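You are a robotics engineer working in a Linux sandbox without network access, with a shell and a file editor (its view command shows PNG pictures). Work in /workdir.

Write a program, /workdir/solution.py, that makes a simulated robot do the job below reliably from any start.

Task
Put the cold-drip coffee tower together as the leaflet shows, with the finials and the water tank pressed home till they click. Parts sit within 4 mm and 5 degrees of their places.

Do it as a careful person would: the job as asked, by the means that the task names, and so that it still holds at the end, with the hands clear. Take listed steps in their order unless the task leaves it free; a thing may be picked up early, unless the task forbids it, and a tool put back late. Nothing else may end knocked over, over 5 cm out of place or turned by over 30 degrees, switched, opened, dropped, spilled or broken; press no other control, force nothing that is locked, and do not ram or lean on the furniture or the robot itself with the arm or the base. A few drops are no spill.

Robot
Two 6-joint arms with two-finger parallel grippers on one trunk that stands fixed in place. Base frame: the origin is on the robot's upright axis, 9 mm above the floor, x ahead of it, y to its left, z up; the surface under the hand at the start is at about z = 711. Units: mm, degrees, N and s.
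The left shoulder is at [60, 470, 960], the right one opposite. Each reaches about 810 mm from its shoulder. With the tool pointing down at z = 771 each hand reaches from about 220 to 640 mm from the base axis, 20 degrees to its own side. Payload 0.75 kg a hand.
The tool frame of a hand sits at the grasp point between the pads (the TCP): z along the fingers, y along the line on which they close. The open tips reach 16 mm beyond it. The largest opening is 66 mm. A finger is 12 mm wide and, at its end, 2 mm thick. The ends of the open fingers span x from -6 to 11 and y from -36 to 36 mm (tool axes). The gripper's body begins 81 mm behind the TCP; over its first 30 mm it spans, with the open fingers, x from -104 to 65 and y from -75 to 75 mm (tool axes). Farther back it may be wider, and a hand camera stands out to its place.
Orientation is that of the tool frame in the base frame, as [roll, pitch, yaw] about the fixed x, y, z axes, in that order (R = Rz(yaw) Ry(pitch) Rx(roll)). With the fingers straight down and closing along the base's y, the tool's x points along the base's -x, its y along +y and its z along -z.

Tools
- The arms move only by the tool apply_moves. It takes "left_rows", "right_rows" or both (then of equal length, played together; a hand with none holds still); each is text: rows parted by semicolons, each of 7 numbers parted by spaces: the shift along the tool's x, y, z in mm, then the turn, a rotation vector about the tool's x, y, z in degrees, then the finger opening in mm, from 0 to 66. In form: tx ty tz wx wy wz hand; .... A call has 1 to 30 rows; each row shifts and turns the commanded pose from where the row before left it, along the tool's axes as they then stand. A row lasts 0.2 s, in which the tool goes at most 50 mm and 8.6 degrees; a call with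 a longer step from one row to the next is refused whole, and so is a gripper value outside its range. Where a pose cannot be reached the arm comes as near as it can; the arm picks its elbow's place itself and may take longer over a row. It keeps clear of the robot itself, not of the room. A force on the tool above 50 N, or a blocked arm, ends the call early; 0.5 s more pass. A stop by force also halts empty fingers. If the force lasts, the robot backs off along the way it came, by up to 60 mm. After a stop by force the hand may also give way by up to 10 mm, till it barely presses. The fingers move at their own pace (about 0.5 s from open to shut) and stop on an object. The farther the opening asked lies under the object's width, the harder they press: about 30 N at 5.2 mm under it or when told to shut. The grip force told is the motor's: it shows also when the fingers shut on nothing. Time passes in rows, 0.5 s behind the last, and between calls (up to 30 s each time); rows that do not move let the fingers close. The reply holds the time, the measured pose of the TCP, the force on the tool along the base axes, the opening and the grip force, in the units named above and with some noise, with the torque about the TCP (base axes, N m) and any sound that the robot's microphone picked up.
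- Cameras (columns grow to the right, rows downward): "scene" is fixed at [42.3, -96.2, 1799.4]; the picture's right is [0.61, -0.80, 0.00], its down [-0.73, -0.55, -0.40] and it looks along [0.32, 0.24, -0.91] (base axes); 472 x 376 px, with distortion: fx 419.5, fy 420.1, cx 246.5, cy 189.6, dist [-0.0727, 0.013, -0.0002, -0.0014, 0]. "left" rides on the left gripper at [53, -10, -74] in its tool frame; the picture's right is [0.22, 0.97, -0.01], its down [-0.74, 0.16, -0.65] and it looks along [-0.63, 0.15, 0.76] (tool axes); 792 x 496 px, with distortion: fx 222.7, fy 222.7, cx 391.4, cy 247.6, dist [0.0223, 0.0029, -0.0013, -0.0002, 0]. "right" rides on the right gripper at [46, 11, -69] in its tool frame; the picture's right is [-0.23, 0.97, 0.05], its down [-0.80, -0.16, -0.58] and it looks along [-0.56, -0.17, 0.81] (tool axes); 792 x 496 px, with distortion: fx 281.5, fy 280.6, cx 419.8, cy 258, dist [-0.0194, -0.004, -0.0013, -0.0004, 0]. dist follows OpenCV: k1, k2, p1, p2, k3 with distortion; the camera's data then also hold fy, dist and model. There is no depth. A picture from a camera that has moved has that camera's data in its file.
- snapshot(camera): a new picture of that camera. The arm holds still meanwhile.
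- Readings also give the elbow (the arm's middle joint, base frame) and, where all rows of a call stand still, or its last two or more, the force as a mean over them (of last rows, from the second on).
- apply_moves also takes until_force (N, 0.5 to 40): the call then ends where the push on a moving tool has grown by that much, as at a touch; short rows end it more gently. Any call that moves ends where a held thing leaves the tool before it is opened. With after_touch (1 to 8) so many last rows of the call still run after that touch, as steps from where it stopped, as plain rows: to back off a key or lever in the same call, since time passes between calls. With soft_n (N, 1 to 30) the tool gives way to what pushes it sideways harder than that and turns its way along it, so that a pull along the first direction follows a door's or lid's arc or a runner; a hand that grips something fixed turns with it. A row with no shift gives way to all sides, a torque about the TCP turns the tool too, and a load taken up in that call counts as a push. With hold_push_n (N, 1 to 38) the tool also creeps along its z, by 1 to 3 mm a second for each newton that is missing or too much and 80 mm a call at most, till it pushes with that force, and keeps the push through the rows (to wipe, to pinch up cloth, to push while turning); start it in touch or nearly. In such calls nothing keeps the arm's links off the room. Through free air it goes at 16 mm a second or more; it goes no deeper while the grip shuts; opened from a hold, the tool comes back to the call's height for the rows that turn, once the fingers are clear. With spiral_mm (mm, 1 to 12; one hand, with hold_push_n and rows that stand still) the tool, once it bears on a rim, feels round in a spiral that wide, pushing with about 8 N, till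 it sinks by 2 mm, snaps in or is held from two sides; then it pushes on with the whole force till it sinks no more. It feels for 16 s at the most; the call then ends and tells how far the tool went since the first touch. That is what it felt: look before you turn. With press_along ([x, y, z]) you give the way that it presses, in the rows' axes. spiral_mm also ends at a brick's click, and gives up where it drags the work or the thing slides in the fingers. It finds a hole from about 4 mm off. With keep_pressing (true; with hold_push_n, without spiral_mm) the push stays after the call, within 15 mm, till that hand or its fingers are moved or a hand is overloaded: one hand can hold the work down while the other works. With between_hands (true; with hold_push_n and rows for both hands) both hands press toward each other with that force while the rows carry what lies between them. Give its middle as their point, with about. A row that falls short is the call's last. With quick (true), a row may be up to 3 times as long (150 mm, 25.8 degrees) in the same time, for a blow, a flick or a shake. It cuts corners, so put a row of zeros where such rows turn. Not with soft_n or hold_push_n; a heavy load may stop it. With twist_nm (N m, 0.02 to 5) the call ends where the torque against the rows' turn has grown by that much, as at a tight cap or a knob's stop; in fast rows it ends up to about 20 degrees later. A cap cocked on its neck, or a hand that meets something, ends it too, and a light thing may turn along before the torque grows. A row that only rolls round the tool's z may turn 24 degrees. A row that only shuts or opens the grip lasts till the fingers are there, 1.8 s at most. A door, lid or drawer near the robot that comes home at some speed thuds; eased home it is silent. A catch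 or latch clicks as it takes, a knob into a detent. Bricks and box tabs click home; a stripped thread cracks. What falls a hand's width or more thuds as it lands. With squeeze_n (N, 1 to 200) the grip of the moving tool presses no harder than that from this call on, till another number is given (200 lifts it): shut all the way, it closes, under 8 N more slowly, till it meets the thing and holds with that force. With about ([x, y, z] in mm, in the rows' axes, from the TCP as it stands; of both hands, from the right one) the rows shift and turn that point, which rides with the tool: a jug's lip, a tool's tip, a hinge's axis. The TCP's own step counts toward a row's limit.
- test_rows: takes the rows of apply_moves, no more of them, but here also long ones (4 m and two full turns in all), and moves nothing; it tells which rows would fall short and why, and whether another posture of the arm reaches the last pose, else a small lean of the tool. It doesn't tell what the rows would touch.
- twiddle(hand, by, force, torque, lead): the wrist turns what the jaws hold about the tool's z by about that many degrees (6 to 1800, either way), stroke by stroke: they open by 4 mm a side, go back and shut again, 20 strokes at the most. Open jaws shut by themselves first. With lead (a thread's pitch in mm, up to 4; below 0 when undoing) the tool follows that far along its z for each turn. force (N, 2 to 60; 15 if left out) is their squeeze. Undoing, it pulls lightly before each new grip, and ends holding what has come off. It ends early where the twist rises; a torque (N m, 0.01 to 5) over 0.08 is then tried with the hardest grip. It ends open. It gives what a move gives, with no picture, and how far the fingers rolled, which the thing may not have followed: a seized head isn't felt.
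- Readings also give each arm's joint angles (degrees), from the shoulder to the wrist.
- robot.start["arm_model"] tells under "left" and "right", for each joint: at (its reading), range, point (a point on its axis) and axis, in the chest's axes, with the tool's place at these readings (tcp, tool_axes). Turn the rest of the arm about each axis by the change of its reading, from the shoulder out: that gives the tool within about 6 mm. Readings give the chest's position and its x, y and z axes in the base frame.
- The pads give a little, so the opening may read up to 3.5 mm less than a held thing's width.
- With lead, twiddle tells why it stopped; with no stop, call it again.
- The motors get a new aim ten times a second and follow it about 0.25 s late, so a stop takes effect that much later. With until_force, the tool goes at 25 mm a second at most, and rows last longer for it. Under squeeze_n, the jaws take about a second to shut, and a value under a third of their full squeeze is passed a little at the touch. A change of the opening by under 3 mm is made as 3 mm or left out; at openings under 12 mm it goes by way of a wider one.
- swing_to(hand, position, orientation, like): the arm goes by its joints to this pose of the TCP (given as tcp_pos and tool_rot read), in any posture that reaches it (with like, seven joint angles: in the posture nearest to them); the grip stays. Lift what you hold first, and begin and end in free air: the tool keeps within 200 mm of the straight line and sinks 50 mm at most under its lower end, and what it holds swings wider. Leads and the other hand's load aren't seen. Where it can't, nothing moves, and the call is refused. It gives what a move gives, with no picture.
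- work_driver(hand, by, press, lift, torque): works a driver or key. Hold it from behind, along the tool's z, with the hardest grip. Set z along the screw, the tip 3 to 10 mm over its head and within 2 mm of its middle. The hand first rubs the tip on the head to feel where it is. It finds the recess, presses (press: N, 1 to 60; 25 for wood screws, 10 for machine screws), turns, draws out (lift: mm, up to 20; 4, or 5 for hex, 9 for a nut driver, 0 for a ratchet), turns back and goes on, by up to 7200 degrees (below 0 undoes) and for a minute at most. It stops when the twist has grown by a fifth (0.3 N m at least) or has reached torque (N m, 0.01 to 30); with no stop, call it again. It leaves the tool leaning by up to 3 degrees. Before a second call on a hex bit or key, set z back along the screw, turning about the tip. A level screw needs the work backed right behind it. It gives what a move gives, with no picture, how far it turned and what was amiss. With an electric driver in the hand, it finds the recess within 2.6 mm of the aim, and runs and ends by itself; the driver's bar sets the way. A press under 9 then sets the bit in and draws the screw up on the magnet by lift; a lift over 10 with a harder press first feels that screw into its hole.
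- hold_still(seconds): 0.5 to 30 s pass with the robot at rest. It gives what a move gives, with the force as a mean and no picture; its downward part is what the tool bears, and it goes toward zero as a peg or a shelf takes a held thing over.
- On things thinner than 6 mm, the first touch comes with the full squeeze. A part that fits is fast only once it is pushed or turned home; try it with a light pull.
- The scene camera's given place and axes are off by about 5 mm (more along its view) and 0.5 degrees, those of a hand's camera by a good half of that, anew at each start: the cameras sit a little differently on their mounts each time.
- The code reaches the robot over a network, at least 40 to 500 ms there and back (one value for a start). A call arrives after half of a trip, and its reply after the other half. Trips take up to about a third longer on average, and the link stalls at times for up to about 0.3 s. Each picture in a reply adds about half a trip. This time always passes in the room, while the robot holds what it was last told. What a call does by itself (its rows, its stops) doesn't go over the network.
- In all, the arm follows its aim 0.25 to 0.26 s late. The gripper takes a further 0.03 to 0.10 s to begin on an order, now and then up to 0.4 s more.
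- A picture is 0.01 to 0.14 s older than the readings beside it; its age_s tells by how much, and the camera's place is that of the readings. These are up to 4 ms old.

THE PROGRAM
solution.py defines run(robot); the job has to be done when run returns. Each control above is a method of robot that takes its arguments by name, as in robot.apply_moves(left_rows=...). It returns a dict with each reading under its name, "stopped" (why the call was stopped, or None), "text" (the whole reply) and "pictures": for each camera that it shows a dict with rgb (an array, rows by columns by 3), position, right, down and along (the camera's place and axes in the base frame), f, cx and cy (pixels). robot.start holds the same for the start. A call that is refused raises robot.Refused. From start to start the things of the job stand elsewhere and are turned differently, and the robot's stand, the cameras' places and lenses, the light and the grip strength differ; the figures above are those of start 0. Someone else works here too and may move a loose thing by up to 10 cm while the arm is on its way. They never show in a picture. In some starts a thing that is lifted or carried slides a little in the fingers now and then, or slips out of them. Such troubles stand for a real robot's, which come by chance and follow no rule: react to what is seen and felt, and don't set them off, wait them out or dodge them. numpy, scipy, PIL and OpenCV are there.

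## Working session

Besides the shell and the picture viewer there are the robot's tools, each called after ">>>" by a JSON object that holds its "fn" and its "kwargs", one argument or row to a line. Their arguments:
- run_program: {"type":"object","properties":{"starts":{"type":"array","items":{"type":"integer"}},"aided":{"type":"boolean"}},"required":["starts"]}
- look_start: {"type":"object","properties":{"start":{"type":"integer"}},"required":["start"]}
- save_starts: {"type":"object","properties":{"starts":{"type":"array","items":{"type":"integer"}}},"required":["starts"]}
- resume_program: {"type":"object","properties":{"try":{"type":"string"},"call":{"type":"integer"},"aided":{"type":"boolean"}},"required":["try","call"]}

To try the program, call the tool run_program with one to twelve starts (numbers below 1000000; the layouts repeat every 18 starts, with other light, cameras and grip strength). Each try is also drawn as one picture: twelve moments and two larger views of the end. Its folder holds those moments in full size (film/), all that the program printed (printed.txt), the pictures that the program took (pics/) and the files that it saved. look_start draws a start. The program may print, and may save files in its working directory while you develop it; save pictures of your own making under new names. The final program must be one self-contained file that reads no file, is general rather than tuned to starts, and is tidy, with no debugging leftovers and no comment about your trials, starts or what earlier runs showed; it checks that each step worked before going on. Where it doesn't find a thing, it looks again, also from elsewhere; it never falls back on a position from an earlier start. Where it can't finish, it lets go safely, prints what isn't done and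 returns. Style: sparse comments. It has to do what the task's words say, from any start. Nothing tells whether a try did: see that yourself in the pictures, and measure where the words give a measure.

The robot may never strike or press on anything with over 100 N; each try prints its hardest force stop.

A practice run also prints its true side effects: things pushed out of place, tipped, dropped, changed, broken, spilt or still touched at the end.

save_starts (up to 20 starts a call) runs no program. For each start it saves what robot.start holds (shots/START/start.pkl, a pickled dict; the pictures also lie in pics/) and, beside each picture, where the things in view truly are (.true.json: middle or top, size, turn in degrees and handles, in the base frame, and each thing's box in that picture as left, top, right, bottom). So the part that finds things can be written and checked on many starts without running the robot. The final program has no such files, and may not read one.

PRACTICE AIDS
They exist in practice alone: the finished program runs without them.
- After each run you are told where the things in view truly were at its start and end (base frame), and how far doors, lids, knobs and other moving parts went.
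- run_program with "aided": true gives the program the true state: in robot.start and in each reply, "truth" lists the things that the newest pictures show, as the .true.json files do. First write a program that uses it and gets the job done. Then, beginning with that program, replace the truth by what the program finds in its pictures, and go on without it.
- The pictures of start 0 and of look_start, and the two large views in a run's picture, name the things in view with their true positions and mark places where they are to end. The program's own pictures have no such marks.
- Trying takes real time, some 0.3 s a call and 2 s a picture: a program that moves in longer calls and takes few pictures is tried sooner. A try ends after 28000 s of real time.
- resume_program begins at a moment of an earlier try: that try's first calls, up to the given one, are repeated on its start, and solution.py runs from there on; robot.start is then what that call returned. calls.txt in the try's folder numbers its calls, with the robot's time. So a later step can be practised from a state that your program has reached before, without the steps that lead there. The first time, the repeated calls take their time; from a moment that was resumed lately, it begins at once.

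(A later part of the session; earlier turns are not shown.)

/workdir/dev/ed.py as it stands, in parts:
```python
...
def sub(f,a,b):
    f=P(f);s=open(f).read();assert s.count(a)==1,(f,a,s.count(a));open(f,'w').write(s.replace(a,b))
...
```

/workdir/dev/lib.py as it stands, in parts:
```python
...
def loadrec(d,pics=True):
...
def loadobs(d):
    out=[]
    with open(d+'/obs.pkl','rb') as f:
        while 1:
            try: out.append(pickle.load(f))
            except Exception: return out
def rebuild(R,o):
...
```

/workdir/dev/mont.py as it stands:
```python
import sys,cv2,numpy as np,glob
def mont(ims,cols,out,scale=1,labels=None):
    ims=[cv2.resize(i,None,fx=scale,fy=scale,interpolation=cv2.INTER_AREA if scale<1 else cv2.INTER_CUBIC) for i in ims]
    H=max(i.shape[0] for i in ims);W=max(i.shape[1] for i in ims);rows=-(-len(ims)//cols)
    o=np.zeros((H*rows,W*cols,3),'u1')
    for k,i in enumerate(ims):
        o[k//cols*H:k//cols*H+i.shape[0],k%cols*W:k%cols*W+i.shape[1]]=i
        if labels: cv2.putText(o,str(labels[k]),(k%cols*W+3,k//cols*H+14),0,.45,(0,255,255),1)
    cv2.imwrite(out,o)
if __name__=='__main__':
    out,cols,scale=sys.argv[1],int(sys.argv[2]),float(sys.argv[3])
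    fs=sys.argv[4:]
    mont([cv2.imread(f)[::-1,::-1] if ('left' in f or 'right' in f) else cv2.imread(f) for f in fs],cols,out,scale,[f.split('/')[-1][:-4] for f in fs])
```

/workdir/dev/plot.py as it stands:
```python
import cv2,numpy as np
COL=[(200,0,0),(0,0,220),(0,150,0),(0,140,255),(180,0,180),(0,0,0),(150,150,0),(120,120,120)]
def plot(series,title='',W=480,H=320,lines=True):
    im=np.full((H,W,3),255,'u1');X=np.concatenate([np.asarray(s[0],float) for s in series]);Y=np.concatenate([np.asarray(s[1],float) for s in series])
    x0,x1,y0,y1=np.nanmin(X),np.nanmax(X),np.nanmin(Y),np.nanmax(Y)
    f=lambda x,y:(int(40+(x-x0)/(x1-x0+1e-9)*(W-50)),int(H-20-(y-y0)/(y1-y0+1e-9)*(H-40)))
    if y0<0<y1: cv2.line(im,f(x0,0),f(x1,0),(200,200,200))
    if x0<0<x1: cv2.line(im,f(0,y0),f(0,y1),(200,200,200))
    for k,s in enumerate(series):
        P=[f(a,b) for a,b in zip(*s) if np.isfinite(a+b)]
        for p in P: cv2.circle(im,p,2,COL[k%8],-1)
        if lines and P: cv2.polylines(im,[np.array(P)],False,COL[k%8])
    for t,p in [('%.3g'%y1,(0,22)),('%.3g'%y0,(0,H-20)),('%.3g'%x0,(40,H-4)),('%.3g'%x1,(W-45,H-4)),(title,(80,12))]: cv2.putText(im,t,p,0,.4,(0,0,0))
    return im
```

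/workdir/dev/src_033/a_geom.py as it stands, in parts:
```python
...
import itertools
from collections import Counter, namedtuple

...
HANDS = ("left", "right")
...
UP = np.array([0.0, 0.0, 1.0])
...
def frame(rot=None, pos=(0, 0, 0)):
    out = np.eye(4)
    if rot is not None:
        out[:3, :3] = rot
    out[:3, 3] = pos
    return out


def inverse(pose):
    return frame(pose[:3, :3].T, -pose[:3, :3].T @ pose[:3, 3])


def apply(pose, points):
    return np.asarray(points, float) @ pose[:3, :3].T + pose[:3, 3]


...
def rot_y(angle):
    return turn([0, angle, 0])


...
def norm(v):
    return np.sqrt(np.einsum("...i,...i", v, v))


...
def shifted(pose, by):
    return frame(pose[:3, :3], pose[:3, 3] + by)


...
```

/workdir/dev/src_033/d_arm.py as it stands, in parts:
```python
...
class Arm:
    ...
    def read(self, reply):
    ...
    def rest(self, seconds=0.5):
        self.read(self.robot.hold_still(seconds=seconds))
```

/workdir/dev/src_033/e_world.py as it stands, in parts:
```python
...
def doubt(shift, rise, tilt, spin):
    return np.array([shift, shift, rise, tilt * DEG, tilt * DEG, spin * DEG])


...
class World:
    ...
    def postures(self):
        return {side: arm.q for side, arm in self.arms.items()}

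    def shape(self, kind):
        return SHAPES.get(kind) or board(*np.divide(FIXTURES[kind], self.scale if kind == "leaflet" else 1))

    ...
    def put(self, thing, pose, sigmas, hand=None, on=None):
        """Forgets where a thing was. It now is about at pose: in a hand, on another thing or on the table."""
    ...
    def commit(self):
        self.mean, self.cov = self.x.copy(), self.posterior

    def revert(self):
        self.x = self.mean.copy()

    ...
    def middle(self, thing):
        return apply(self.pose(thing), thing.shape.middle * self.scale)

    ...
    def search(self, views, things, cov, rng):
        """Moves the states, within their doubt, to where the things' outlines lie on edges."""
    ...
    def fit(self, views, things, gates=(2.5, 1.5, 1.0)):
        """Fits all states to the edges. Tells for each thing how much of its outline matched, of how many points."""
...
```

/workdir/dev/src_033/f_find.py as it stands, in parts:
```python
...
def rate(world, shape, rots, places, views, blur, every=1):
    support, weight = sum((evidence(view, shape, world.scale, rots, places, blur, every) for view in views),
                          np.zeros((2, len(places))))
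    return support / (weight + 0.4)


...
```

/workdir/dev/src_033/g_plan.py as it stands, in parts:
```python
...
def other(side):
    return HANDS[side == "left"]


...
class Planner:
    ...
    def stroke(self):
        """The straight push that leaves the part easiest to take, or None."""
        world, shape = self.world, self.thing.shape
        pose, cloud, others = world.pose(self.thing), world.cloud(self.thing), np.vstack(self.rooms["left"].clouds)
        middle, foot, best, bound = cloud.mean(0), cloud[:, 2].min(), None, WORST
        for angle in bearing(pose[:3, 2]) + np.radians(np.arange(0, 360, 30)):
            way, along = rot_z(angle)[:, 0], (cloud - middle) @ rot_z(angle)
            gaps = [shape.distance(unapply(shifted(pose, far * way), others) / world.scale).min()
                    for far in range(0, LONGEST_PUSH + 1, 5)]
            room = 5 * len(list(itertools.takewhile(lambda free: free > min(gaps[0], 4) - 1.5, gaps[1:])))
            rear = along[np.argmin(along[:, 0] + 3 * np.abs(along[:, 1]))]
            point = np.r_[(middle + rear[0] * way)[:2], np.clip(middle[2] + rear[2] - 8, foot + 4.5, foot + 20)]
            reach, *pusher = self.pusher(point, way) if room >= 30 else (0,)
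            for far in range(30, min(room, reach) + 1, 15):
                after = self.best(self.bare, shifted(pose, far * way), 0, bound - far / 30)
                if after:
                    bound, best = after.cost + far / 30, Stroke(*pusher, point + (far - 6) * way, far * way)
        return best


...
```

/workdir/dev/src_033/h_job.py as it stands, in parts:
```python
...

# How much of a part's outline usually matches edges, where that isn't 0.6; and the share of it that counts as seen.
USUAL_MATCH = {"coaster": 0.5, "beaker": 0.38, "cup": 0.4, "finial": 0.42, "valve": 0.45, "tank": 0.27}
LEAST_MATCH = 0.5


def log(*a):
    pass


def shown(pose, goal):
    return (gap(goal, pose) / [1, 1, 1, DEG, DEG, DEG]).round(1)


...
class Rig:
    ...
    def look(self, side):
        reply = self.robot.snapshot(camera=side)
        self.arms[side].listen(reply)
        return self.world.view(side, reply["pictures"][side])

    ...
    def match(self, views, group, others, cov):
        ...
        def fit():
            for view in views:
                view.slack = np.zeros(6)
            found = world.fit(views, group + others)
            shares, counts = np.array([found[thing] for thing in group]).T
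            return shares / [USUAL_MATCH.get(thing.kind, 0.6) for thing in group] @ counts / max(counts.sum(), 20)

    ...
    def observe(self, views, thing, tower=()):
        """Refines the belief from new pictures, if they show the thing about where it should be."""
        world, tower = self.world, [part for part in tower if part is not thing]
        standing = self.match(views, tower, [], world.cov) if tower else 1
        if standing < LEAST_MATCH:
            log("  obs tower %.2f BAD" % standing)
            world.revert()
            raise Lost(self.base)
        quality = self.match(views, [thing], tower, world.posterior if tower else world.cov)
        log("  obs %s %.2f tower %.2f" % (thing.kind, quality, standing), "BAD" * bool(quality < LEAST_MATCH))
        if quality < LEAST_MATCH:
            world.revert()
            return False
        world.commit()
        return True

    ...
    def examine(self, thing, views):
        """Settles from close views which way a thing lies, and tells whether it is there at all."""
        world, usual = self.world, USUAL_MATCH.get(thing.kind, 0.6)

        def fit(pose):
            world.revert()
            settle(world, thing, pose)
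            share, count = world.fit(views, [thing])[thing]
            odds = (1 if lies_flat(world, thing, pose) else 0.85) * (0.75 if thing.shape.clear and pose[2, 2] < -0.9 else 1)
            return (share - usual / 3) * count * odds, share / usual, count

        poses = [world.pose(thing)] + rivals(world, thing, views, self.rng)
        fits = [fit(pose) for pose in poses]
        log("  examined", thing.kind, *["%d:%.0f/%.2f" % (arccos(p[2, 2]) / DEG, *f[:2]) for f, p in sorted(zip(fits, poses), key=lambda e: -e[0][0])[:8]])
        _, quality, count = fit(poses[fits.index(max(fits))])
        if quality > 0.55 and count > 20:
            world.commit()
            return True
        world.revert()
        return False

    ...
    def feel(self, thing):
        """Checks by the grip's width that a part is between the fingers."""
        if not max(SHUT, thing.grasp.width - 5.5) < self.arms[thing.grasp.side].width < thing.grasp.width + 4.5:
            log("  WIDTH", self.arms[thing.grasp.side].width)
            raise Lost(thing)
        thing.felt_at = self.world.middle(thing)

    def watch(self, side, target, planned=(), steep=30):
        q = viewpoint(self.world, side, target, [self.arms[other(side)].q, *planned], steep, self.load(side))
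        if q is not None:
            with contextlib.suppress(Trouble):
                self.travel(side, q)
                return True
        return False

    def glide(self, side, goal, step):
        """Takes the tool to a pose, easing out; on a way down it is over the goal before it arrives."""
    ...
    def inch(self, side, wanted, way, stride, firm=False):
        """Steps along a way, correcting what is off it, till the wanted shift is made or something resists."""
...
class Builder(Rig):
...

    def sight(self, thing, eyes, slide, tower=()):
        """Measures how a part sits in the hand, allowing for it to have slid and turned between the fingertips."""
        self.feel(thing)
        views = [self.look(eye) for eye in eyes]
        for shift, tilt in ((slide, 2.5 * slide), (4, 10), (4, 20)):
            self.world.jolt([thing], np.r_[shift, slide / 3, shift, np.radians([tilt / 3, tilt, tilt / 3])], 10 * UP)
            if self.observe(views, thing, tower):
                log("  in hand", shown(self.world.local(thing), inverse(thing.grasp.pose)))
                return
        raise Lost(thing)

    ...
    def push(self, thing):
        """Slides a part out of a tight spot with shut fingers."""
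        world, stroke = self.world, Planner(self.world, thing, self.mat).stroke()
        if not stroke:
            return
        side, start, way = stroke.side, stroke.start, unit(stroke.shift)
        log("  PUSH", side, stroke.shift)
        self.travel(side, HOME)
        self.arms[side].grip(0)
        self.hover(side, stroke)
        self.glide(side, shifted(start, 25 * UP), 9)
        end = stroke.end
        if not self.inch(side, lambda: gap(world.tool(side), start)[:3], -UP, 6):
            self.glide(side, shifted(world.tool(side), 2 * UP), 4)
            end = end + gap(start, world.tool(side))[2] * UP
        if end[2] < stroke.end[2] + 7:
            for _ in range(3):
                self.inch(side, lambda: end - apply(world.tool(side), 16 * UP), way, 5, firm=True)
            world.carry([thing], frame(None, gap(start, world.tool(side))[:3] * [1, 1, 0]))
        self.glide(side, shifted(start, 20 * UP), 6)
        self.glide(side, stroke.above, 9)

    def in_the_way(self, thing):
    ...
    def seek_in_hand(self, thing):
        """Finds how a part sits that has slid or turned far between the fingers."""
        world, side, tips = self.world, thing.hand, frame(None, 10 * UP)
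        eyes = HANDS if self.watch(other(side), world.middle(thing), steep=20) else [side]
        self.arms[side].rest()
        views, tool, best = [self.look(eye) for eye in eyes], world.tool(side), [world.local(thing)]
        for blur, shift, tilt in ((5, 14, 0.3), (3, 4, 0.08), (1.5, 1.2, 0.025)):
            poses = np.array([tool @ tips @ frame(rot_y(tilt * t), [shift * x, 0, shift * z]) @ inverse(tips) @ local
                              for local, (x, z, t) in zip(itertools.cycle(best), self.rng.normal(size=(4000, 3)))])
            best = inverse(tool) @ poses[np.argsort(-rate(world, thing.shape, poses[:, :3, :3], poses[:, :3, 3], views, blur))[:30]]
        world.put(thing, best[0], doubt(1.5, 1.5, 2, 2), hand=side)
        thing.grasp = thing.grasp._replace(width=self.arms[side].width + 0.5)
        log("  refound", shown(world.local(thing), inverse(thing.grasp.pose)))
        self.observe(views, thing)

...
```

View /workdir/v/m.png

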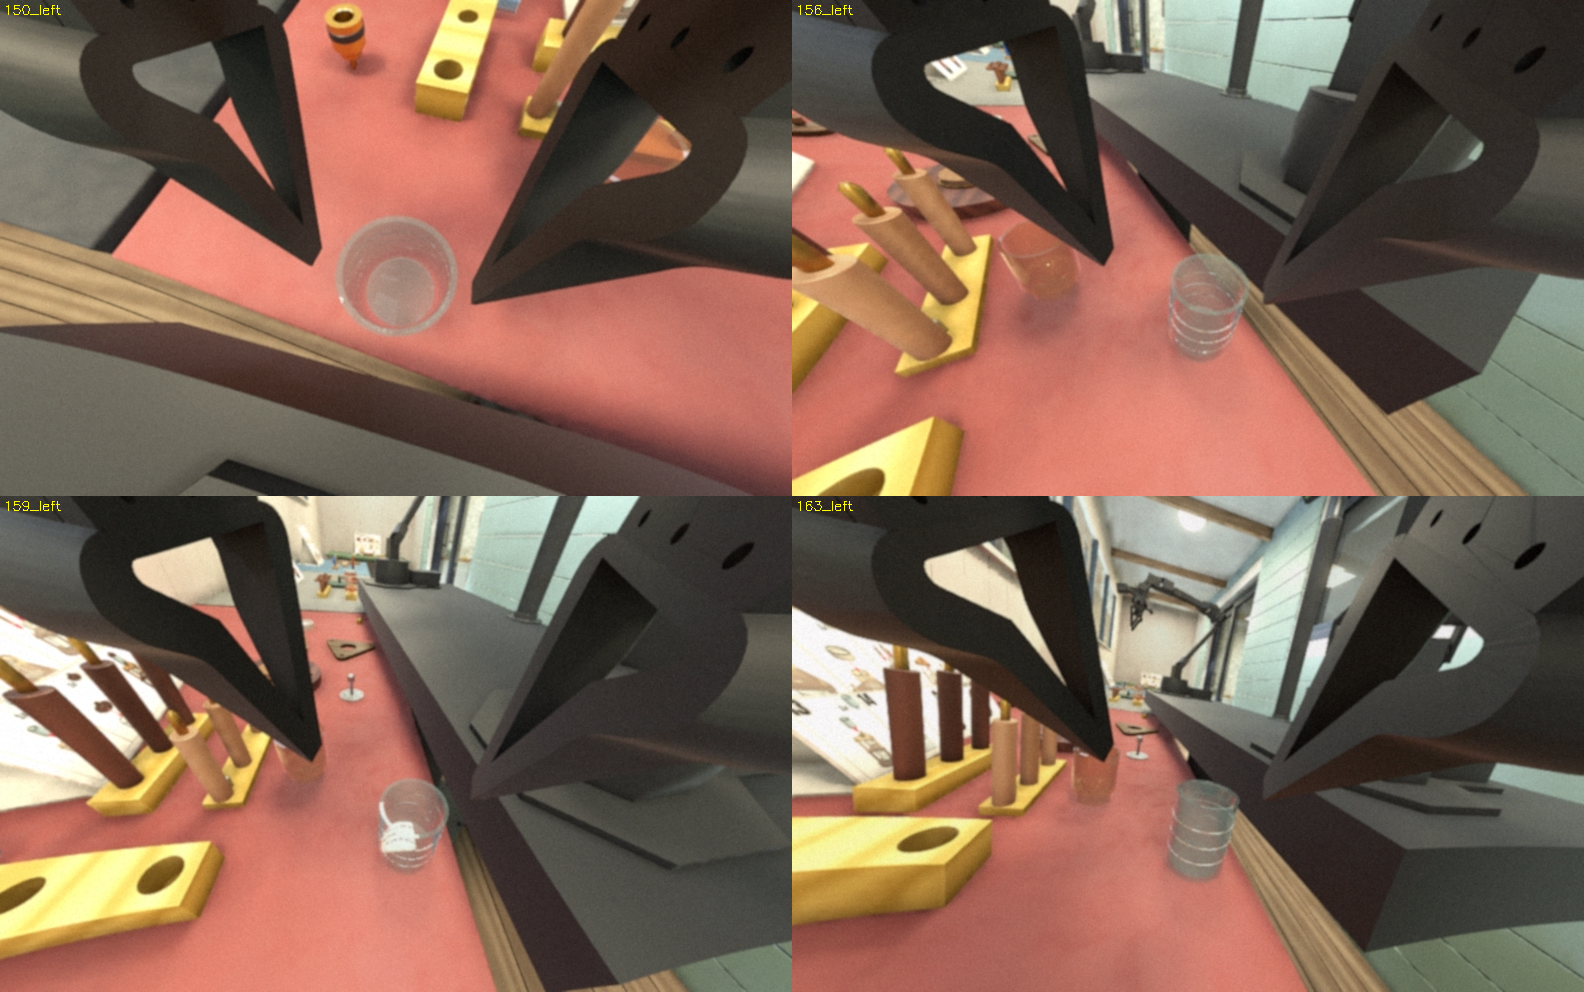

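```bash
cd /workdir && python3 - <<'E'
import glob,re,collections,numpy as np
out=collections.defaultdict(list);ex=collections.defaultdict(list)
for f in sorted(glob.glob('runs/0[23]*_*/log.txt')):
    r=f[5:-8].replace('_start','_')
    if int(r[:3])<24 or r=='035_112': continue
    L=open(f).read().splitlines()
    for i,l in enumerate(L):
        m=re.search(r'obs ([a-z ]+) ([0-9.]+) (tower|BAD)',l)
        if m and 0.2<float(m[2])<0.53:
            nx=[x.split(None,1)[1].strip() for x in L[i+1:i+4] if 'searched' not in x and len(x.split())>1]
            out[m[1]].append('%s:%s %s>%s'%(r,l.split('/')[0],m[2],nx[0].replace(m[1],'')[:10] if nx else ''))
        m=re.search(r'examined ([a-z ]+) \d+:-?\d+/([0-9.]+)',l)
        if m and i+1<len(L): ex[m[1],L[i+1].split()[1]].append(float(m[2]))
for k,v in out.items(): print(k,len(v),' | '.join(v[:22]))
for k,v in sorted(ex.items()): print(k,sorted(v)[-8:] if k[1]=='false' else sorted(v)[:8])
E
```

```text
short post 4 026_50:994 0.32>obs  0.32  | 026_50:994 0.32>obs  0.32  | 026_50:994 0.32>LOST  [410 | 027_42:1129 0.31>LOST  [381
long post 3 027_42:358 0.49>LOST  [332 | 027_42:570 0.47>end [-0.2  | 027_42:587 0.52>in hand [ 
tower 4 027_42:1333 0.42>LOST base  | 027_42:1353 0.45>LOST base  | 027_50:700 0.34>LOST base  | 027_50:1115 0.30>LOST base 
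filter shelf 2 027_50:790 0.51>end [ 0.1  | 027_50:1110 0.40>obs  1.09 
finial 2 028_58:985 0.51>in hand [  | 032_73:1103 0.51>in hand [ 
spreader 2 031_70:474 0.39>LOST  [358 | 031_70:830 0.43>LOST  [185
lid 7 031_76:987 0.49>obs  0.45  | 031_76:987 0.45>obs  0.46  | 031_76:987 0.46>LOST  [ 39 | 031_78:1151 0.49>LOST  [ 42 | 031_78:1200 0.26>LOST  [ 44 | 031_78:1238 0.51>near | 031_78:1306 0.27>LOST  [ 38
beaker 1 031_78:138 0.31>LOST  [246
('beaker', 'found') [0.74, 0.74, 0.76, 0.79, 0.8, 1.02]
('coaster', 'found') [1.11, 1.17, 1.18, 1.2, 1.22, 1.23, 1.24]
('cup', 'found') [0.69, 0.72, 0.89, 1.04]
('filter shelf', 'found') [1.24, 1.34, 1.37, 1.39]
('finial', 'found') [0.99, 1.09, 1.09, 1.15, 1.19, 1.22, 1.25, 1.28]
('lid', 'found') [0.62, 0.67, 0.81, 0.89, 0.97, 1.02, 1.08, 1.1]
('long post', 'false') [0.58, 0.6, 0.6, 0.61, 0.63, 0.64, 0.64, 0.65]
('long post', 'found') [0.56, 0.57, 0.6, 0.61, 0.65, 0.68, 0.69, 0.7]
('short post', 'false') [0.52, 0.6, 0.64]
('short post', 'found') [0.66, 0.68, 0.69, 0.73, 0.8, 0.82, 0.87, 0.89]
('sieve', 'false') [0.0, 0.0, 0.34, 0.42, 0.48, 0.48]
('sieve', 'found') [0.57, 0.66, 0.78, 0.85, 0.99, 1.03, 1.04, 1.04]
('spreader', 'false') [0.28, 0.3, 0.41, 0.44]
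('spreader', 'found') [0.56, 0.62, 0.62, 1.09, 1.18, 1.19, 1.21, 1.24]
('tank', 'false') [0.39, 0.41, 0.55]
('tank', 'found') [0.59, 0.64, 0.65, 0.66, 0.73, 0.74, 0.74, 0.83]
('valve', 'false') [0.43, 0.48, 0.49, 0.52, 1.04, 1.13, 1.45]
('valve', 'found') [0.81, 0.86, 0.91, 0.95, 0.97, 0.99, 0.99, 1.01]
('valve shelf', 'found') [1.25, 1.26, 1.26, 1.32, 1.33, 1.33, 1.34, 1.35]
```

```bash
cd /workdir && awk -F/ '$1>=183 && $1<=285' runs/033_start103/log.txt | cut -c1-130 | grep -v -E "near|searched" | head -150
```

```text
183/258     glide [ 0.4 -1.1  5.5 -0.4 -0.2  0.3] [-1.  -0.3  3.3] 
185/258   obs long post 0.70 tower 0.93 
185/258   in hand [ 1.5 -2.2 -1.6  1.1  1.1 -0.6]
186/260       inch [  0.3   0.3 -10.4] step 2.5 owed -4.5 [ 0.6 -0.7  1.6] 
187/261       inch [  0.4   0.3 -10.1] step 2.5 owed 2.2 [ 1.5 -3.   1.1] 
188/262       inch [ 0.4 -0.2 -7.7] step 2.5 owed 1.7 [ 0.4 -2.7  1.6] 
189/263       inch [ 0.3 -0.3 -5.4] step 2.5 owed 1.3 [ 1.  -1.5  1.9] 
190/264       inch [ 0.3 -0.4 -2.4] step 2.5 owed 0.5 [ 1.1 -1.9  1.1] 
191/265       inch [-0.4  1.2 -2.4] step 2.2 owed 2.4 [-4.3  8.6  2.6] 
192/266       inch [-0.6  1.7 -2.2] step 2.2 owed 3.8 [ 3.3 -9.1 -0.3] 
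193/267       inch [-0.1  0.6 -2.3] step 2.2 owed 4.9 [ 4.2 -9.6  1.7] 
194/268   at 0 [ 0.  -0.5 14.4 -0.2 -0.2  0.4]
195/269     glide [-0.3 -0.2 -3.5  0.2  0.1 -0.1] [-0.1  0.  -3.3] 
197/269   obs long post 0.68 tower 0.94 
197/269   in hand [ 0.6 -1.7 -1.7  0.8  0.8 -0.5]
198/271       inch [ 0.3 -0.6 -4.3] step 2.5 owed -0.7 [ 1.3 -3.7  1.1] 
199/272       inch [ 0.1 -0.6 -4.3] step 2.2 owed 2.2 [-3.2  5.8  0. ] 
200/273       inch [-0.8  1.8 -4. ] step 2.2 owed 3.5 [-4.6  8.   1.3] 
201/274       inch [-0.3  0.6 -3.3] step 2.2 owed 3.9 [ 3.6 -9.7  0.3] 
202/275       inch [-0.2  0.4 -3.3] step 2.2 owed 4.9 [ 3.4 -9.  -0.9] 
203/276   at 1 [ 0.3 -0.7 15.5 -0.6 -0.4  0.4]
204/277     glide [-1.   1.2 -2.3  0.3  0.1  0.2] [ 2.  -4.  -2.2] 
206/277   obs long post 0.69 tower 0.91 
206/277   in hand [-1.2 -1.3 -0.8  0.7 -0.3 -0.4]
207/279       inch [-0.6  1.2 -5.9] step 2.5 owed -0.8 [ 0.2 -0.3  1.7] 
208/280       inch [-0.1  1.2 -4.8] step 2.5 owed 1.4 [ 3.6 -7.  -1.9] 
209/281       inch [ 0.1  1.1 -3.9] step 2.4 owed 2.4 [ 3.3 -8.2 -0.8] 
210/282       inch [ 0.1  1.  -3.4] step 2.2 owed 3.4 [ 3.4 -8.2 -0.6] 
211/283       inch [ 0.1  1.  -3.4] step 2.2 owed 4.6 [ 2.1 -7.1  1.7] 
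212/285   at 2 [-0.1 -1.  15.6 -1.5 -0.7  0. ]
213/286     glide [-0.2 -0.1 -0.7 -0.1 -0.1 -0.2] [-2.5  5.1 -1.1] 
215/286   obs long post 0.71 tower 0.90 
215/286   in hand [-1.1 -1.1 -0.9  0.6 -0.2 -0.3]
216/288       inch [ 0.5 -0.  -9.7] step 2.5 owed 1.5 [ 0.9 -2.5  0.9] 
217/289       inch [ 0.4  0.2 -8.5] step 2.5 owed 2.3 [ 0.  -2.1  1. ] 
218/290       inch [ 0.2  0.1 -4.7] step 2.5 owed 0.3 [ 1.1 -1.7  1.4] 
219/291       inch [ 0.   0.4 -3.5] step 2.3 owed 1.4 [ 0.5 -1.8  2.7] 
220/292       inch [-0.6  1.7 -3.1] step 2.2 owed 2.7 [ 1.4 -3.7  8.7] 
221/293   at 3 [ 0.6 -1.  15.3 -0.3 -0.2  0.2]
222/294     glide [-0.3  0.7 -2.8  0.1  0.   0.1] [-0.9  0.6 -3.9] 
224/294   obs long post 0.72 tower 0.89 
224/294   in hand [-2.  -0.9 -0.3  0.4 -0.7 -0.3]
225/296       inch [-0.8 -0.7 -8.3] step 2.5 owed 2.5 [ 0.4 -0.5  0.4] 
226/297       inch [-0.5 -0.8 -5.9] step 2.5 owed 2.0 [-0.3  2.8  0.2] 
227/298       inch [-0.6  0.1 -3.4] step 2.5 owed 1.4 [-3.4  8.1  2.8] 
228/299       inch [-0.7  0.4 -3.3] step 2.2 owed 3.1 [-0.7  5.3  4. ] 
229/300   at 4 [-0.4 -1.  15.6 -0.1 -0.4  0.3]
230/301     glide [-1.3 -0.3 -3.3  0.2 -0.1  0. ] [ 0.1 -1.7 -3.1] 
232/301   obs long post 0.72 tower 0.88 
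232/301   in hand [-2.5 -0.5 -0.1  0.2 -0.9 -0.2]
233/303       inch [-0.9 -0.9 -8.2] step 2.5 owed 2.5 [-3.   5.8  0. ] 
234/304       inch [-0.9 -0.6 -5.6] step 2.5 owed 1.7 [-3.8  8.5  0.5] 
235/305       inch [-1.1  0.7 -3.5] step 2.5 owed 1.6 [ 1.9 -0.3  4.7] 
236/307   at 5 [ 0.2 -2.7 15.7 -0.1 -0.5  0.3]
237/308     glide [-1.4  0.6 -1.3  0.5  0.1  0. ] [-0.2 -0.4 -3.8] 
239/308   obs long post 0.71 tower 0.86 
239/308   in hand [-4.  -0.4  0.7  0.1 -1.6 -0.3]
240/310       inch [-1.1  0.7 -9.4] step 2.5 owed 1.6 [ 3.4 -8.  -0.3] 
241/311       inch [-0.8  0.4 -7.6] step 2.5 owed 1.9 [ 3.6 -8.  -2.2] 
242/312       inch [-0.9  0.6 -7.5] step 2.5 owed 3.7 [ 3.5 -6.3 -1.2] 
243/313       inch [-0.5  0.  -4. ] step 2.5 owed 1.6 [ 3.6 -9.7 -0.1] 
244/314       inch [-0.7  0.9 -3.6] step 2.2 owed 2.9 [ 1.7 -3.4  8.4] 
245/315   at 6 [-0.7 -0.6 15.8 -0.9 -0.8 -0.2]
246/316     glide [-1.5  0.2 -1.3 -0.  -0.3 -0.2] [-3.5  6.3 -0.9] 
248/316   obs long post 0.69 tower 0.87 
248/316   in hand [-3.7 -0.   0.8 -0.1 -1.5 -0.3]
249/318       inch [-0.3  0.5 -8.9] step 2.5 owed 1.3 [  4.2 -10.7  -1.3] 
250/319       inch [-0.6  0.3 -8.1] step 2.5 owed 2.7 [ 3.7 -8.4 -0.8] 
251/320       inch [-0.5  0.3 -7.4] step 2.5 owed 3.7 [ 4.1 -8.4 -0.7] 
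252/321       inch [-0.6  0.3 -3.2] step 2.5 owed 0.9 [ 2.3 -4.   9.8] 
253/322   at 7 [-1.   1.3 15.4 -0.4 -0.4  0.2]
254/324     glide [-0.5  1.  -1.4  0.5 -0.1  0.1] [ 0.1  1.5 -3.3] 
254/324   TROUBLE there is no room to put the long post down
254/324   LOST long post [ 335.6 -116.8  864.9] left
259/324   refound [ 2.8 -0.  15.2 -0.1 -2.  -0.3]
259/324   obs long post 1.14 tower 1.00 
260/333     glide [ 0.1 -0.5 -2.1 -0.   0.  -0.1] [-0.2 -0.9 -3.2] 
260/333   to seat
265/333   obs long post 1.03 tower 0.96 
265/333   in hand [ 2.7 -0.1 15.1 -0.  -2.  -0.3]
266/344     glide [-1.8  1.9 -1.   0.1  0.   0.1] [-2.5  3.6  0.7] 
268/344   obs long post 1.11 tower 0.92 
268/344   in hand [ 2.7 -0.4 15.1  0.  -2.1 -0.4]
269/346       inch [  0.6   0.3 -10.3] step 2.5 owed 1.7 [-3.3  5.7 -0.3] 
270/347       inch [-1.2  1.  -7.2] step 2.5 owed 0.6 [-0.7  0.5  1.5] 
271/348       inch [-0.4 -1.3 -4.1] step 2.5 owed -0.2 [ 4.4 -8.  -1.6] 
272/349       inch [-1.4  2.5 -5.2] step 2.2 owed 3.3 [-3.5  6.3 -0.4] 
273/350       inch [-0.3  0.3 -2.8] step 2.5 owed 2.4 [ 4.1 -8.3 -0.2] 
274/351       inch [-0.1  0.3 -2.4] step 2.2 owed 3.5 [ 2.7 -7.7 -0.8] 
275/352       inch [ 1.7 -2.9  4.1] step 2.2 owed -1.8 [ 2.2 -4.3  1.8] 
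276/353       inch [ 1.1 -1.4 -6.7] step 4.1 owed 2.6 [-3.7  4.8  0.8] 
277/354       inch [ 0.3 -0.8 -2.8] step 3.4 owed 1.3 [-3.9  7.1  1.8] 
278/355       inch [ 0.3 -0.6  0. ] step 2.2 owed 0.3 [-2.3  3.7  2.3] 
278/355   at 0 [ 0.   0.4 -0.1  0.1  0.3  0.3]
280/355   obs long post 1.14 tower 0.87 
280/355   in hand [ 0.9 -0.2 15.7  0.7 -3.   0.8]
280/355   seen at [ 0.4 -0.9  0.4 -0.8  0.   0. ]
282/359     glide [ 0.5 -0.3 -1.8 -0.1  0.2 -0. ] [ 0.7  1.  -2.5] 
285/359   obs long post 1.01 tower 0.96 
285/359   end [ 0.2 -0.7  0.1 -0.1 -0.1  0. ]
285/359 saved 3
285/359 LONG POST left lean 30  cost 1.4 skew 0
```

```bash
cd /workdir && sed -n 70,90p dev/lib.py; cat > dev/th.py <<'E'
"""wide in-hand search on recorded observations"""
from lib import *
runs=sorted(glob.glob('/workdir/runs/03[2-5]_*/obs.pkl'))[int(sys.argv[1])::2]
rng=np.random.default_rng(0);n=collections.Counter();T=0
for f in runs:
    D=f[:-8];R=loadrec(D,False)
    for o in loadobs(D):
        if not o['ok'] or not o['things'][o['wanted'][0]][3]: continue
        w,V,(t,)=rebuild(R,o);side=t.hand;tips=frame(None,10*UP);t0=time.time()
        tool,best=w.tool(side,V[0].postures[side]),[w.local(t)]
        for blur, shift, tilt in ((5, 14, 0.3), (3, 4, 0.08), (1.5, 1.2, 0.025)):
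            poses = np.array([tool @ tips @ frame(rot_y(tilt * a), [shift * x, 0, shift * z]) @ inverse(tips) @ local
                              for local, (x, z, a) in zip(itertools.cycle(best), rng.normal(size=(2000, 3)))])
            best = inverse(tool) @ poses[np.argsort(-rate(w, t.shape, poses[:, :3, :3], poses[:, :3, 3], V, blur))[:30]]
        P=tool@np.array([w.local(t),best[0]]);r=rate(w,t.shape,P[:,:3,:3],P[:,:3,3],V,1.5);g=shown(best[0],w.local(t));n[t.kind]+=1;T+=time.time()-t0
        if norm(g)>3 and r[1]>1.03*r[0]: print(D[14:],o['n'],t.kind,len(V),r,'%.2f'%(r[1]/r[0]),g[[0,2,4]],flush=True)
print(sum(n.values()),T/sum(n.values()))
E
export OMP_NUM_THREADS=1 OPENBLAS_NUM_THREADS=1; cd dev; (timeout 560 python3 th.py 0 > ../v/th0.txt 2>&1 &  timeout 560 python3 th.py 1 > ../v/th1.txt 2>&1; wait); cat ../v/th0.txt ../v/th1.txt | head -90
```

```text
    d,n=s.split(':');D='/workdir/runs/'+d.replace('_','_start');R=loadrec(D,False);o=min(loadobs(D)[::-1],key=lambda o:abs(o['n']-int(n)))
    w,V,W=rebuild(R,o);S=[(pickle.load(open(f,'rb'))['n'],f) for f in glob.glob(D+'/s*.pkl')];b=loadstate(d+':'+max(e for e in S if e[0]<=o['n'] or e==min(S))[1].split('/s')[-1][:-4])
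    m=len(b.world.x);w.cov=np.eye(len(w.x))*1e-6;w.cov[:m,:m]=b.world.cov
    for t in w.things:
        t.lean=arccos(w.pose(t)[2,2])
    b.world,b.arms,b.base=w,w.arms,w.all('base')[0];return b,V,W[0],R
def snaps(w,R,lo,hi):
    V=[]
    for n in range(lo,hi+1):
        if R[n][0]=='snapshot':
            r=next(R[j][2] for j in range(n,-1,-1) if 'left_force' in R[j][2]);side=R[n][1]['camera']
            for a in w.arms.values(): a.read(r)
            p=dict(R[n][2]['pictures'][side]);p['rgb']=cv2.imdecode(p['rgb'],1);V.append(w.view(side,p));V[-1].n=n
    return V
032_start73 992 finial 2 [0.29 0.32] 1.10 [0.2 0.3 3.7]
032_start73 1032 finial 1 [0.27 0.32] 1.16 [-0.9  1.4 -3. ]
032_start73 1093 finial 1 [0.32 0.37] 1.16 [0.2 0.7 6.8]
032_start73 1103 finial 2 [0.24 0.3 ] 1.22 [ 0.2 -0.2  5.3]
032_start77 126 coaster 1 [0.46 0.5 ] 1.07 [-0.9  2.2 -3.7]
032_start77 133 coaster 2 [0.44 0.49] 1.11 [-0.4  1.2 -2.8]
032_start77 757 finial 1 [0.35 0.47] 1.34 [-0.5  2.5  8.4]
032_start77 766 finial 2 [0.35 0.4 ] 1.14 [-0.   0.8  5.5]
032_start77 769 finial 2 [0.28 0.37] 1.30 [0.1 1.6 7.9]
032_start77 837 finial 1 [0.32 0.45] 1.43 [-0.2  2.2  9.2]
032_start77 845 finial 2 [0.34 0.42] 1.24 [0.7 0.7 9. ]
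032_start77 848 finial 2 [0.35 0.43] 1.21 [0.5 0.3 7. ]
032_start77 885 finial 1 [0.35 0.41] 1.16 [-0.1 -1.3 -3.8]
032_start77 891 finial 2 [0.29 0.35] 1.22 [ 1.1 -2.8 -2.4]
032_start77 894 finial 2 [0.22 0.33] 1.49 [ 1.9 -3.2 -1.5]
032_start77 901 finial 2 [0.25 0.36] 1.44 [ 1.2 -2.4 -2.9]
032_start81 348 cup 2 [0.43 0.44] 1.04 [1.3 0.  3.8]
032_start81 686 finial 1 [0.39 0.48] 1.24 [ 0.4 -1.2 -5.1]
032_start81 694 finial 2 [0.35 0.44] 1.23 [ 0.1 -1.  -7.7]
032_start81 697 finial 2 [0.35 0.42] 1.20 [ -2.   -1.4 -22.4]
032_start81 903 tank 1 [0.2 0.3] 1.47 [ 3.  -2.1  1.6]
032_start81 912 tank 2 [0.22 0.28] 1.25 [ 0.3 -2.   5. ]
032_start85 94 coaster 1 [0.39 0.49] 1.25 [ -1.7   1.6 -11.6]
032_start85 110 coaster 2 [0.54 0.57] 1.06 [ -0.7   1.2 -11.3]
032_start85 800 finial 2 [0.29 0.36] 1.21 [-0.4  1.  -3. ]
032_start85 803 finial 2 [0.27 0.32] 1.19 [-0.8  1.2 -5.2]
032_start85 839 finial 1 [0.35 0.43] 1.24 [-10.    0.7  34.5]
032_start85 890 finial 1 [0.24 0.36] 1.48 [ -1.5  -1.5 -12.6]
032_start85 896 finial 2 [0.33 0.39] 1.19 [0.8 0.3 2.9]
032_start85 899 finial 2 [0.3  0.36] 1.21 [ -1.9  -0.8 -13.7]
032_start85 930 valve 1 [0.43 0.52] 1.20 [ 9.   3.4 11.4]
032_start85 953 valve 2 [0.39 0.43] 1.10 [5.7 4.  7.3]
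032_start85 995 tank 2 [0.25 0.3 ] 1.18 [-0.   3.  -3.7]
032_start88 95 coaster 1 [0.43 0.56] 1.29 [-0.9  1.1 -8.1]
032_start88 111 coaster 2 [0.54 0.62] 1.16 [-0.5  1.1 -7.4]
032_start88 282 long post 2 [0.34 0.36] 1.06 [ 2.5 -1.4  1. ]
032_start88 655 finial 1 [0.37 0.4 ] 1.09 [-1.1  1.3 -3.8]
032_start88 662 finial 2 [0.26 0.42] 1.64 [ 11.1 -10.8  26.4]
032_start88 665 finial 2 [0.3  0.42] 1.40 [ 7.8 -9.4 25.7]
032_start88 744 finial 1 [0.33 0.45] 1.37 [ 0.3  2.4 16.6]
032_start88 750 finial 2 [0.4  0.44] 1.08 [-0.7  0.4 -4.6]
032_start88 753 finial 2 [0.35 0.41] 1.16 [-0.9  0.8 -4.9]
032_start88 851 tank 2 [0.32 0.33] 1.05 [-2.9  1.1 -3.3]
032_start92 131 beaker 1 [0.38 0.45] 1.16 [ 7.1 20.1  2.8]
032_start92 647 finial 1 [0.31 0.42] 1.37 [0.1 1.  7. ]
032_start92 654 finial 2 [0.34 0.37] 1.09 [ 0.   0.  -4.2]
032_start92 657 finial 2 [0.32 0.36] 1.12 [0.8 0.2 7.2]
032_start92 702 finial 1 [0.37 0.4 ] 1.10 [ 0.4  1.4 12.5]
032_start92 751 finial 1 [0.37 0.4 ] 1.09 [ 0.1  1.6 10.9]
032_start92 757 finial 2 [0.32 0.46] 1.46 [ -1.4   0.9 -10. ]
032_start92 760 finial 2 [0.29 0.35] 1.19 [ -2.4   1.8 -19.3]
032_start92 897 tank 2 [0.29 0.32] 1.11 [ 2.8 -3.8  4.1]
032_start92 933 lid 1 [0.38 0.41] 1.08 [-1.5 -0.4 -4.2]
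033_start100 90 coaster 1 [0.33 0.42] 1.26 [ 2.  -1.4 10.9]
033_start100 663 finial 1 [0.37 0.41] 1.10 [-0.8  0.2 -3.8]
033_start100 706 finial 1 [0.4  0.43] 1.06 [-1.   2.   3.5]
033_start100 712 finial 2 [0.44 0.46] 1.04 [ 0.7 -0.3  3.3]
033_start100 715 finial 2 [0.37 0.39] 1.06 [0.6 0.4 3.4]
033_start100 752 finial 1 [0.32 0.39] 1.21 [-0.3  2.3  8.8]
033_start100 760 finial 2 [0.25 0.32] 1.27 [ 1.3  2.6 22.5]
033_start100 763 finial 2 [0.25 0.37] 1.43 [ 1.3  3.9 26.1]
033_start100 843 tank 1 [0.22 0.27] 1.26 [ 1.7 -4.8  1.8]
033_start100 850 tank 2 [0.24 0.27] 1.13 [-2.   2.6 -0.5]
033_start103 175 long post 1 [0.37 0.5 ] 1.35 [ 3.1 15.9 -2. ]
033_start103 182 long post 2 [0.41 0.58] 1.42 [ 6.2 12.3 -1.1]
033_start103 185 long post 2 [0.41 0.55] 1.34 [ 8.  12.5 -0.1]
033_start103 197 long post 2 [0.41 0.54] 1.31 [ 6.9 13.7 -0.6]
033_start103 206 long post 2 [0.39 0.55] 1.41 [ 6.7 12.8 -0.6]
033_start103 215 long post 2 [0.41 0.56] 1.38 [ 7.4 13.7 -0.3]
033_start103 224 long post 2 [0.42 0.56] 1.32 [ 7.5 13.8 -0.1]
033_start103 232 long post 2 [0.4  0.56] 1.38 [ 6.6 13.  -0.5]
033_start103 239 long post 2 [0.38 0.57] 1.48 [ 6.9 13.3 -0.6]
033_start103 248 long post 2 [0.4  0.56] 1.39 [ 6.9 13.5 -0.2]
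033_start103 790 finial 1 [0.36 0.41] 1.14 [-15.6 -24.8  33.7]
033_start103 800 finial 2 [0.31 0.35] 1.11 [-1.5  1.4 -4.2]
033_start103 852 finial 2 [0.33 0.4 ] 1.20 [-2.3  2.8 -3. ]
033_start103 855 finial 2 [0.32 0.39] 1.22 [-1.9  1.5 -3.5]
033_start103 888 valve 1 [0.45 0.52] 1.16 [-4.6 -5.6 -8.1]
033_start103 909 valve 2 [0.46 0.48] 1.05 [-2.2 -2.  -3.4]
033_start103 940 tank 1 [0.18 0.24] 1.30 [ 1.3 -4.3  0.3]
033_start103 950 tank 2 [0.28 0.33] 1.18 [ 0.6 -4.9 -0.8]
033_start106 94 coaster 1 [0.38 0.47] 1.23 [ -0.5   0.9 -10. ]
033_start106 103 coaster 2 [0.46 0.51] 1.11 [ -1.5   1.5 -15. ]
033_start106 641 finial 1 [0.39 0.42] 1.06 [-1.1  1.6 -3.3]
033_start106 650 finial 2 [0.36 0.39] 1.09 [ 7.9 -8.7 26.1]
033_start106 692 finial 1 [0.32 0.44] 1.36 [-11.4 -12.5  11.2]
033_start106 703 finial 2 [0.42 0.45] 1.06 [-0.6  0.5 -3.6]
033_start106 711 finial 2 [0.14 0.39] 2.84 [-2.3 -0.1 -2.7]
033_start106 758 finial 2 [0.31 0.38] 1.22 [-0.4  1.  -6.2]
033_start106 844 tank 1 [0.25 0.31] 1.23 [ 3.6 -4.6  3.4]
```

```bash
cd /workdir && tail -qn1 v/th0.txt v/th1.txt; python3 - <<'E'
s=open('dev/th.py').read()
s=s.replace("""        if norm(g)>3 and r[1]>1.03*r[0]: print(D[14:],o['n'],t.kind,len(V),r,'%.2f'%(r[1]/r[0]),g[[0,2,4]],flush=True)
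""","""        far=norm(apply(best[0],t.shape.middle)-apply(w.local(t),t.shape.middle))
        if far>4 and r[1]>1.05*r[0]:
            w.cov=o['prior'][1].copy();u=USUAL_MATCH.get(t.kind,.6);q0,c0=w.fit(V,[t])[t];w.revert();l0=w.local(t)
            w.put(t,best[0],doubt(1.5,1.5,2,2),hand=side);q1,c1=w.fit(V,[t])[t]
            if q1/u>q0/u+0.02: print(D[14:],o['n'],t.kind,len(V),'rate %.2f q %.2f %.2f n %d %d'%(r[1]/r[0],q0/u,q1/u,c0,c1),shown(w.local(t),l0)[[0,2,4]],flush=True)
""")
open('dev/th.py','w').write(s)
E
export OMP_NUM_THREADS=1 OPENBLAS_NUM_THREADS=1; cd dev; (timeout 570 python3 th.py 0 > ../v/th0.txt 2>&1 &  timeout 570 python3 th.py 1 > ../v/th1.txt 2>&1; wait); cat ../v/th0.txt ../v/th1.txt | head -60
```

```text
1082 0.1516391138052103
997 0.15362814340811437
032_start85 930 valve 1 rate 1.20 q 1.28 1.37 n 99 135 [ 8.5  2.8 10.5]
033_start103 175 long post 1 rate 1.35 q 0.83 1.03 n 160 159 [ 5.1 14.4 -1.2]
033_start103 182 long post 2 rate 1.42 q 0.82 1.16 n 279 287 [ 7.  13.5 -0. ]
033_start103 185 long post 2 rate 1.34 q 0.73 1.02 n 280 283 [ 8.2 12.6  0.4]
033_start103 197 long post 2 rate 1.31 q 0.71 1.09 n 281 262 [ 7.  14.  -0.4]
033_start103 206 long post 2 rate 1.41 q 0.73 1.11 n 278 264 [ 7.1 13.6 -0.3]
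033_start103 215 long post 2 rate 1.38 q 0.71 1.08 n 281 266 [ 7.2 13.5 -0.2]
033_start103 224 long post 2 rate 1.32 q 0.73 1.11 n 275 266 [ 7.3 13.7 -0. ]
033_start103 232 long post 2 rate 1.38 q 0.72 1.08 n 271 263 [ 7.1 13.9 -0.1]
033_start103 239 long post 2 rate 1.48 q 0.72 1.07 n 275 258 [ 7.  14.  -0.3]
033_start103 248 long post 2 rate 1.39 q 0.70 1.03 n 275 260 [ 6.5 13.9 -0.6]
033_start103 940 tank 1 rate 1.30 q 0.86 0.96 n 400 411 [ 1.  -3.9 -0.2]
033_start93 806 valve 2 rate 1.45 q 0.75 1.07 n 169 181 [-8.8  0.9 -0.3]
033_start93 825 tank 1 rate 2.01 q 0.70 1.01 n 457 444 [ 3.9 -2.8  1. ]
033_start95 725 finial 2 rate 1.08 q 0.91 0.97 n 51 38 [ 1.4  1.4 21.9]
035_start107 652 finial 1 rate 1.14 q 1.01 1.04 n 38 26 [ -2.8   3.8 -16.7]
035_start112 753 finial 1 rate 1.08 q 0.89 0.93 n 40 34 [-1.6  3.8  5. ]
1082 0.14853044798986748
032_start75 711 finial 1 rate 1.11 q 0.90 1.12 n 33 29 [-2.4  4.5 -7.2]
033_start101 763 finial 2 rate 1.30 q 0.68 0.81 n 47 40 [-0.6  4.  20.3]
033_start105 655 finial 1 rate 1.17 q 1.02 1.23 n 47 40 [-1.8  5.3  7.8]
033_start105 695 finial 1 rate 1.14 q 0.95 1.13 n 40 38 [-2.2  6.2 10.8]
033_start105 747 finial 1 rate 1.47 q 1.01 1.16 n 42 35 [-2.8  6.8  7.4]
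997 0.14949824673720563
```

```bash
cd /workdir && python3 - <<'E'
exec(open('/workdir/dev/ed.py').read())
sub('a','from collections import Counter, namedtuple','from collections import Counter, defaultdict, namedtuple')
sub('h','''# How much of a part's outline usually matches edges, where that isn't 0.6; and the share of it that counts as seen.
USUAL_MATCH = {"coaster": 0.5, "beaker": 0.38, "cup": 0.4, "finial": 0.42, "valve": 0.45, "tank": 0.27}
LEAST_MATCH = 0.5
''','''# How much of a part's outline usually matches edges, and the share of that which counts as seen.
USUAL_MATCH = defaultdict(lambda: 0.6, coaster=0.5, beaker=0.38, cup=0.4, finial=0.42, valve=0.45, tank=0.27)
LEAST_MATCH = defaultdict(lambda: 0.5, beaker=0.37, tank=0.45, lid=0.4)
''')
sub('h','[USUAL_MATCH.get(thing.kind, 0.6) for thing in group]','[USUAL_MATCH[thing.kind] for thing in group]')
sub('h','self.world, USUAL_MATCH.get(thing.kind, 0.6)','self.world, USUAL_MATCH[thing.kind]')
sub('h','if standing < LEAST_MATCH:','if standing < LEAST_MATCH["base"]:')
sub('h','bool(quality < LEAST_MATCH))','bool(quality < LEAST_MATCH[thing.kind]))')
sub('h','if quality < LEAST_MATCH:','if quality < LEAST_MATCH[thing.kind]:')
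sub('h','if quality > 0.55 and count > 20:','if quality > LEAST_MATCH[thing.kind] + 0.05 * (1 + thing.shape.clear) and count > 20:')
sub('h','''    def sight(self, thing, eyes, slide, tower=()):
''','''    def search_hand(self, thing, views):
        """A held part's likeliest pose in the hand, however far it has slid or turned between the fingers."""
        world, tips = self.world, frame(None, 10 * UP)
        tool, best = world.tool(thing.hand), [world.local(thing)]
        for blur, shift, tilt in ((5, 14, 0.3), (3, 4, 0.08), (1.5, 1.2, 0.025)):
            poses = np.array([tool @ tips @ frame(rot_y(tilt * t), [shift * x, 0, shift * z]) @ inverse(tips) @ local
                              for local, (x, z, t) in zip(itertools.cycle(best), self.rng.normal(size=(4000, 3)))])
            best = inverse(tool) @ poses[np.argsort(-rate(world, thing.shape, poses[:, :3, :3], poses[:, :3, 3], views, blur))[:30]]
        return best[0]

    def follow_slide(self, thing, views):
        """A part that has slid along its own sides still half fits where it was. Takes a far better pose if there is one."""
        world, kept = self.world, (thing.anchor, self.world.mean.copy(), self.world.cov.copy())
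        before, count = world.fit(views, [thing])[thing]
        world.revert()
        if before < 0.9 * USUAL_MATCH[thing.kind] and count > 100:
            was = world.middle(thing)
            world.put(thing, self.search_hand(thing, views), doubt(1.5, 1.5, 2, 2), hand=thing.hand)
            share, seen = world.fit(views, [thing])[thing]
            if share > 1.2 * before and seen > 0.85 * count and norm(world.middle(thing) - was) > 3:
                log("  SLID", thing.kind, world.middle(thing) - was, "%.2f %.2f" % (before, share))
                world.commit()
            else:
                thing.anchor, world.mean, world.cov = kept
                world.revert()

    def sight(self, thing, eyes, slide, tower=()):
''')
sub('h','''            if self.observe(views, thing, tower):
                log("  in hand"''','''            if self.observe(views, thing, tower):
                self.follow_slide(thing, views)
                log("  in hand"''')
s=open('src/h_job.py').read()
a=s.index('        """Finds how a part sits that has slid or turned far between the fingers."""');b=s.index('        thing.grasp = thing.grasp._replace(width=')
s=s[:a]+'''        """Looks afresh for a part that the fingers still feel."""
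        world, side = self.world, thing.hand
        eyes = HANDS if self.watch(other(side), world.middle(thing), steep=20) else [side]
        self.arms[side].rest()
        views = [self.look(eye) for eye in eyes]
        world.put(thing, self.search_hand(thing, views), doubt(1.5, 1.5, 2, 2), hand=side)
'''+s[b:]
open('src/h_job.py','w').write(s)
sub('h','''            for _ in range(3):
                self.inch(side, lambda: end - apply(world.tool(side), 16 * UP), way, 5, firm=True)
''','''            for _ in range(3):
                if self.inch(side, lambda: end - apply(world.tool(side), 16 * UP), way, 5, firm=True) or self.arms[side].stopped:
                    break
                self.glide(side, shifted(world.tool(side), 2 * UP), 4)
                end = end + 2 * UP
''')
sub('g','foot + 4.5, foot + 20','foot + 6.5, foot + 20')
E
cat dev/ev.py; python3 dev/build.py
cat > dev/th.py <<'E'
"""follow_slide on recorded observations"""
from lib import *
runs=sorted(glob.glob('/workdir/runs/03[1-5]_*/obs.pkl'))[int(sys.argv[1])::2];n=0
def log(*a): print(D[14:],o['n'],*a,flush=True)
for f in runs:
    D=f[:-8];R=loadrec(D,False)
    for o in loadobs(D):
        if not o['ok'] or not o['things'][o['wanted'][0]][3]: continue
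        w,V,(t,)=rebuild(R,o);b=Builder.__new__(Builder);b.world=w;b.rng=np.random.default_rng(n);n+=1
        w.cov=o['prior'][1].copy();w.fit(V,[t],(1.0,));w.commit();b.follow_slide(t,V)
print(n)
E
export OMP_NUM_THREADS=1 OPENBLAS_NUM_THREADS=1; cd dev; (timeout 560 python3 th.py 0 > ../v/th0.txt 2>&1 &  timeout 560 python3 th.py 1 > ../v/th1.txt 2>&1; wait); cat ../v/th0.txt ../v/th1.txt | head -60
```

```text
"""ev.py 021 : unusual events of each try"""
import sys,glob,re
for d in sorted(sum((glob.glob('/workdir/runs/'+a.replace('_','_start')+('' if '_' in a else '_*')) for a in sys.argv[1:]),[])):
    out=[];cur=''
    for l in open(d+'/log.txt'):
        m=re.match(r'(\d+)/\d+ +(.*)',l)
        if not m: continue
        n,t=m[1],m[2];e=None
        k=re.match(r'([A-Z ]+) (left|right) lean',t)
        if k: cur=k[1].lower().replace(' post','').replace(' shelf','S')
        if t.startswith('LOST'): e='LOST '+re.match(r'LOST (.*?) \[',t)[1]+('*' if re.search(r'\] (left|right)',t) else '')
        elif re.match(r'at [1-9]',t): e='peck '+cur
        elif t.startswith('TROUBLE'): e='T:'+t[8:].replace('the ','')[:26]
        elif t.split()[0] in('DROP','PUSH','TAMP','false','stray'): e=' '.join(t.split()[:1+(t[0] in 'fs')])
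        elif t.startswith('swing STOP'): e='STOP'
        elif t.startswith('refound'): e='refound'
        elif 'limit' in t: e='FORCE'
        elif t.endswith('True'): e='short'
        if e:
            if out and out[-1][1]==e: out[-1][2]+=1
            else: out.append([n,e,1])
    print(d.split('/')[-1].replace('start',''),' | '.join('%s %s%s'%(n,e,'x%d'%c if c>1 else '') for n,e,c in out[:24]),'...'*(len(out)>24))
unused local edges eye
unused local sketch places
unused local sketch eye
unused local depth lean
unused local support row
unused local support row
unused row 875
unused row 876
2373 lines; long: []
1272
1320
```

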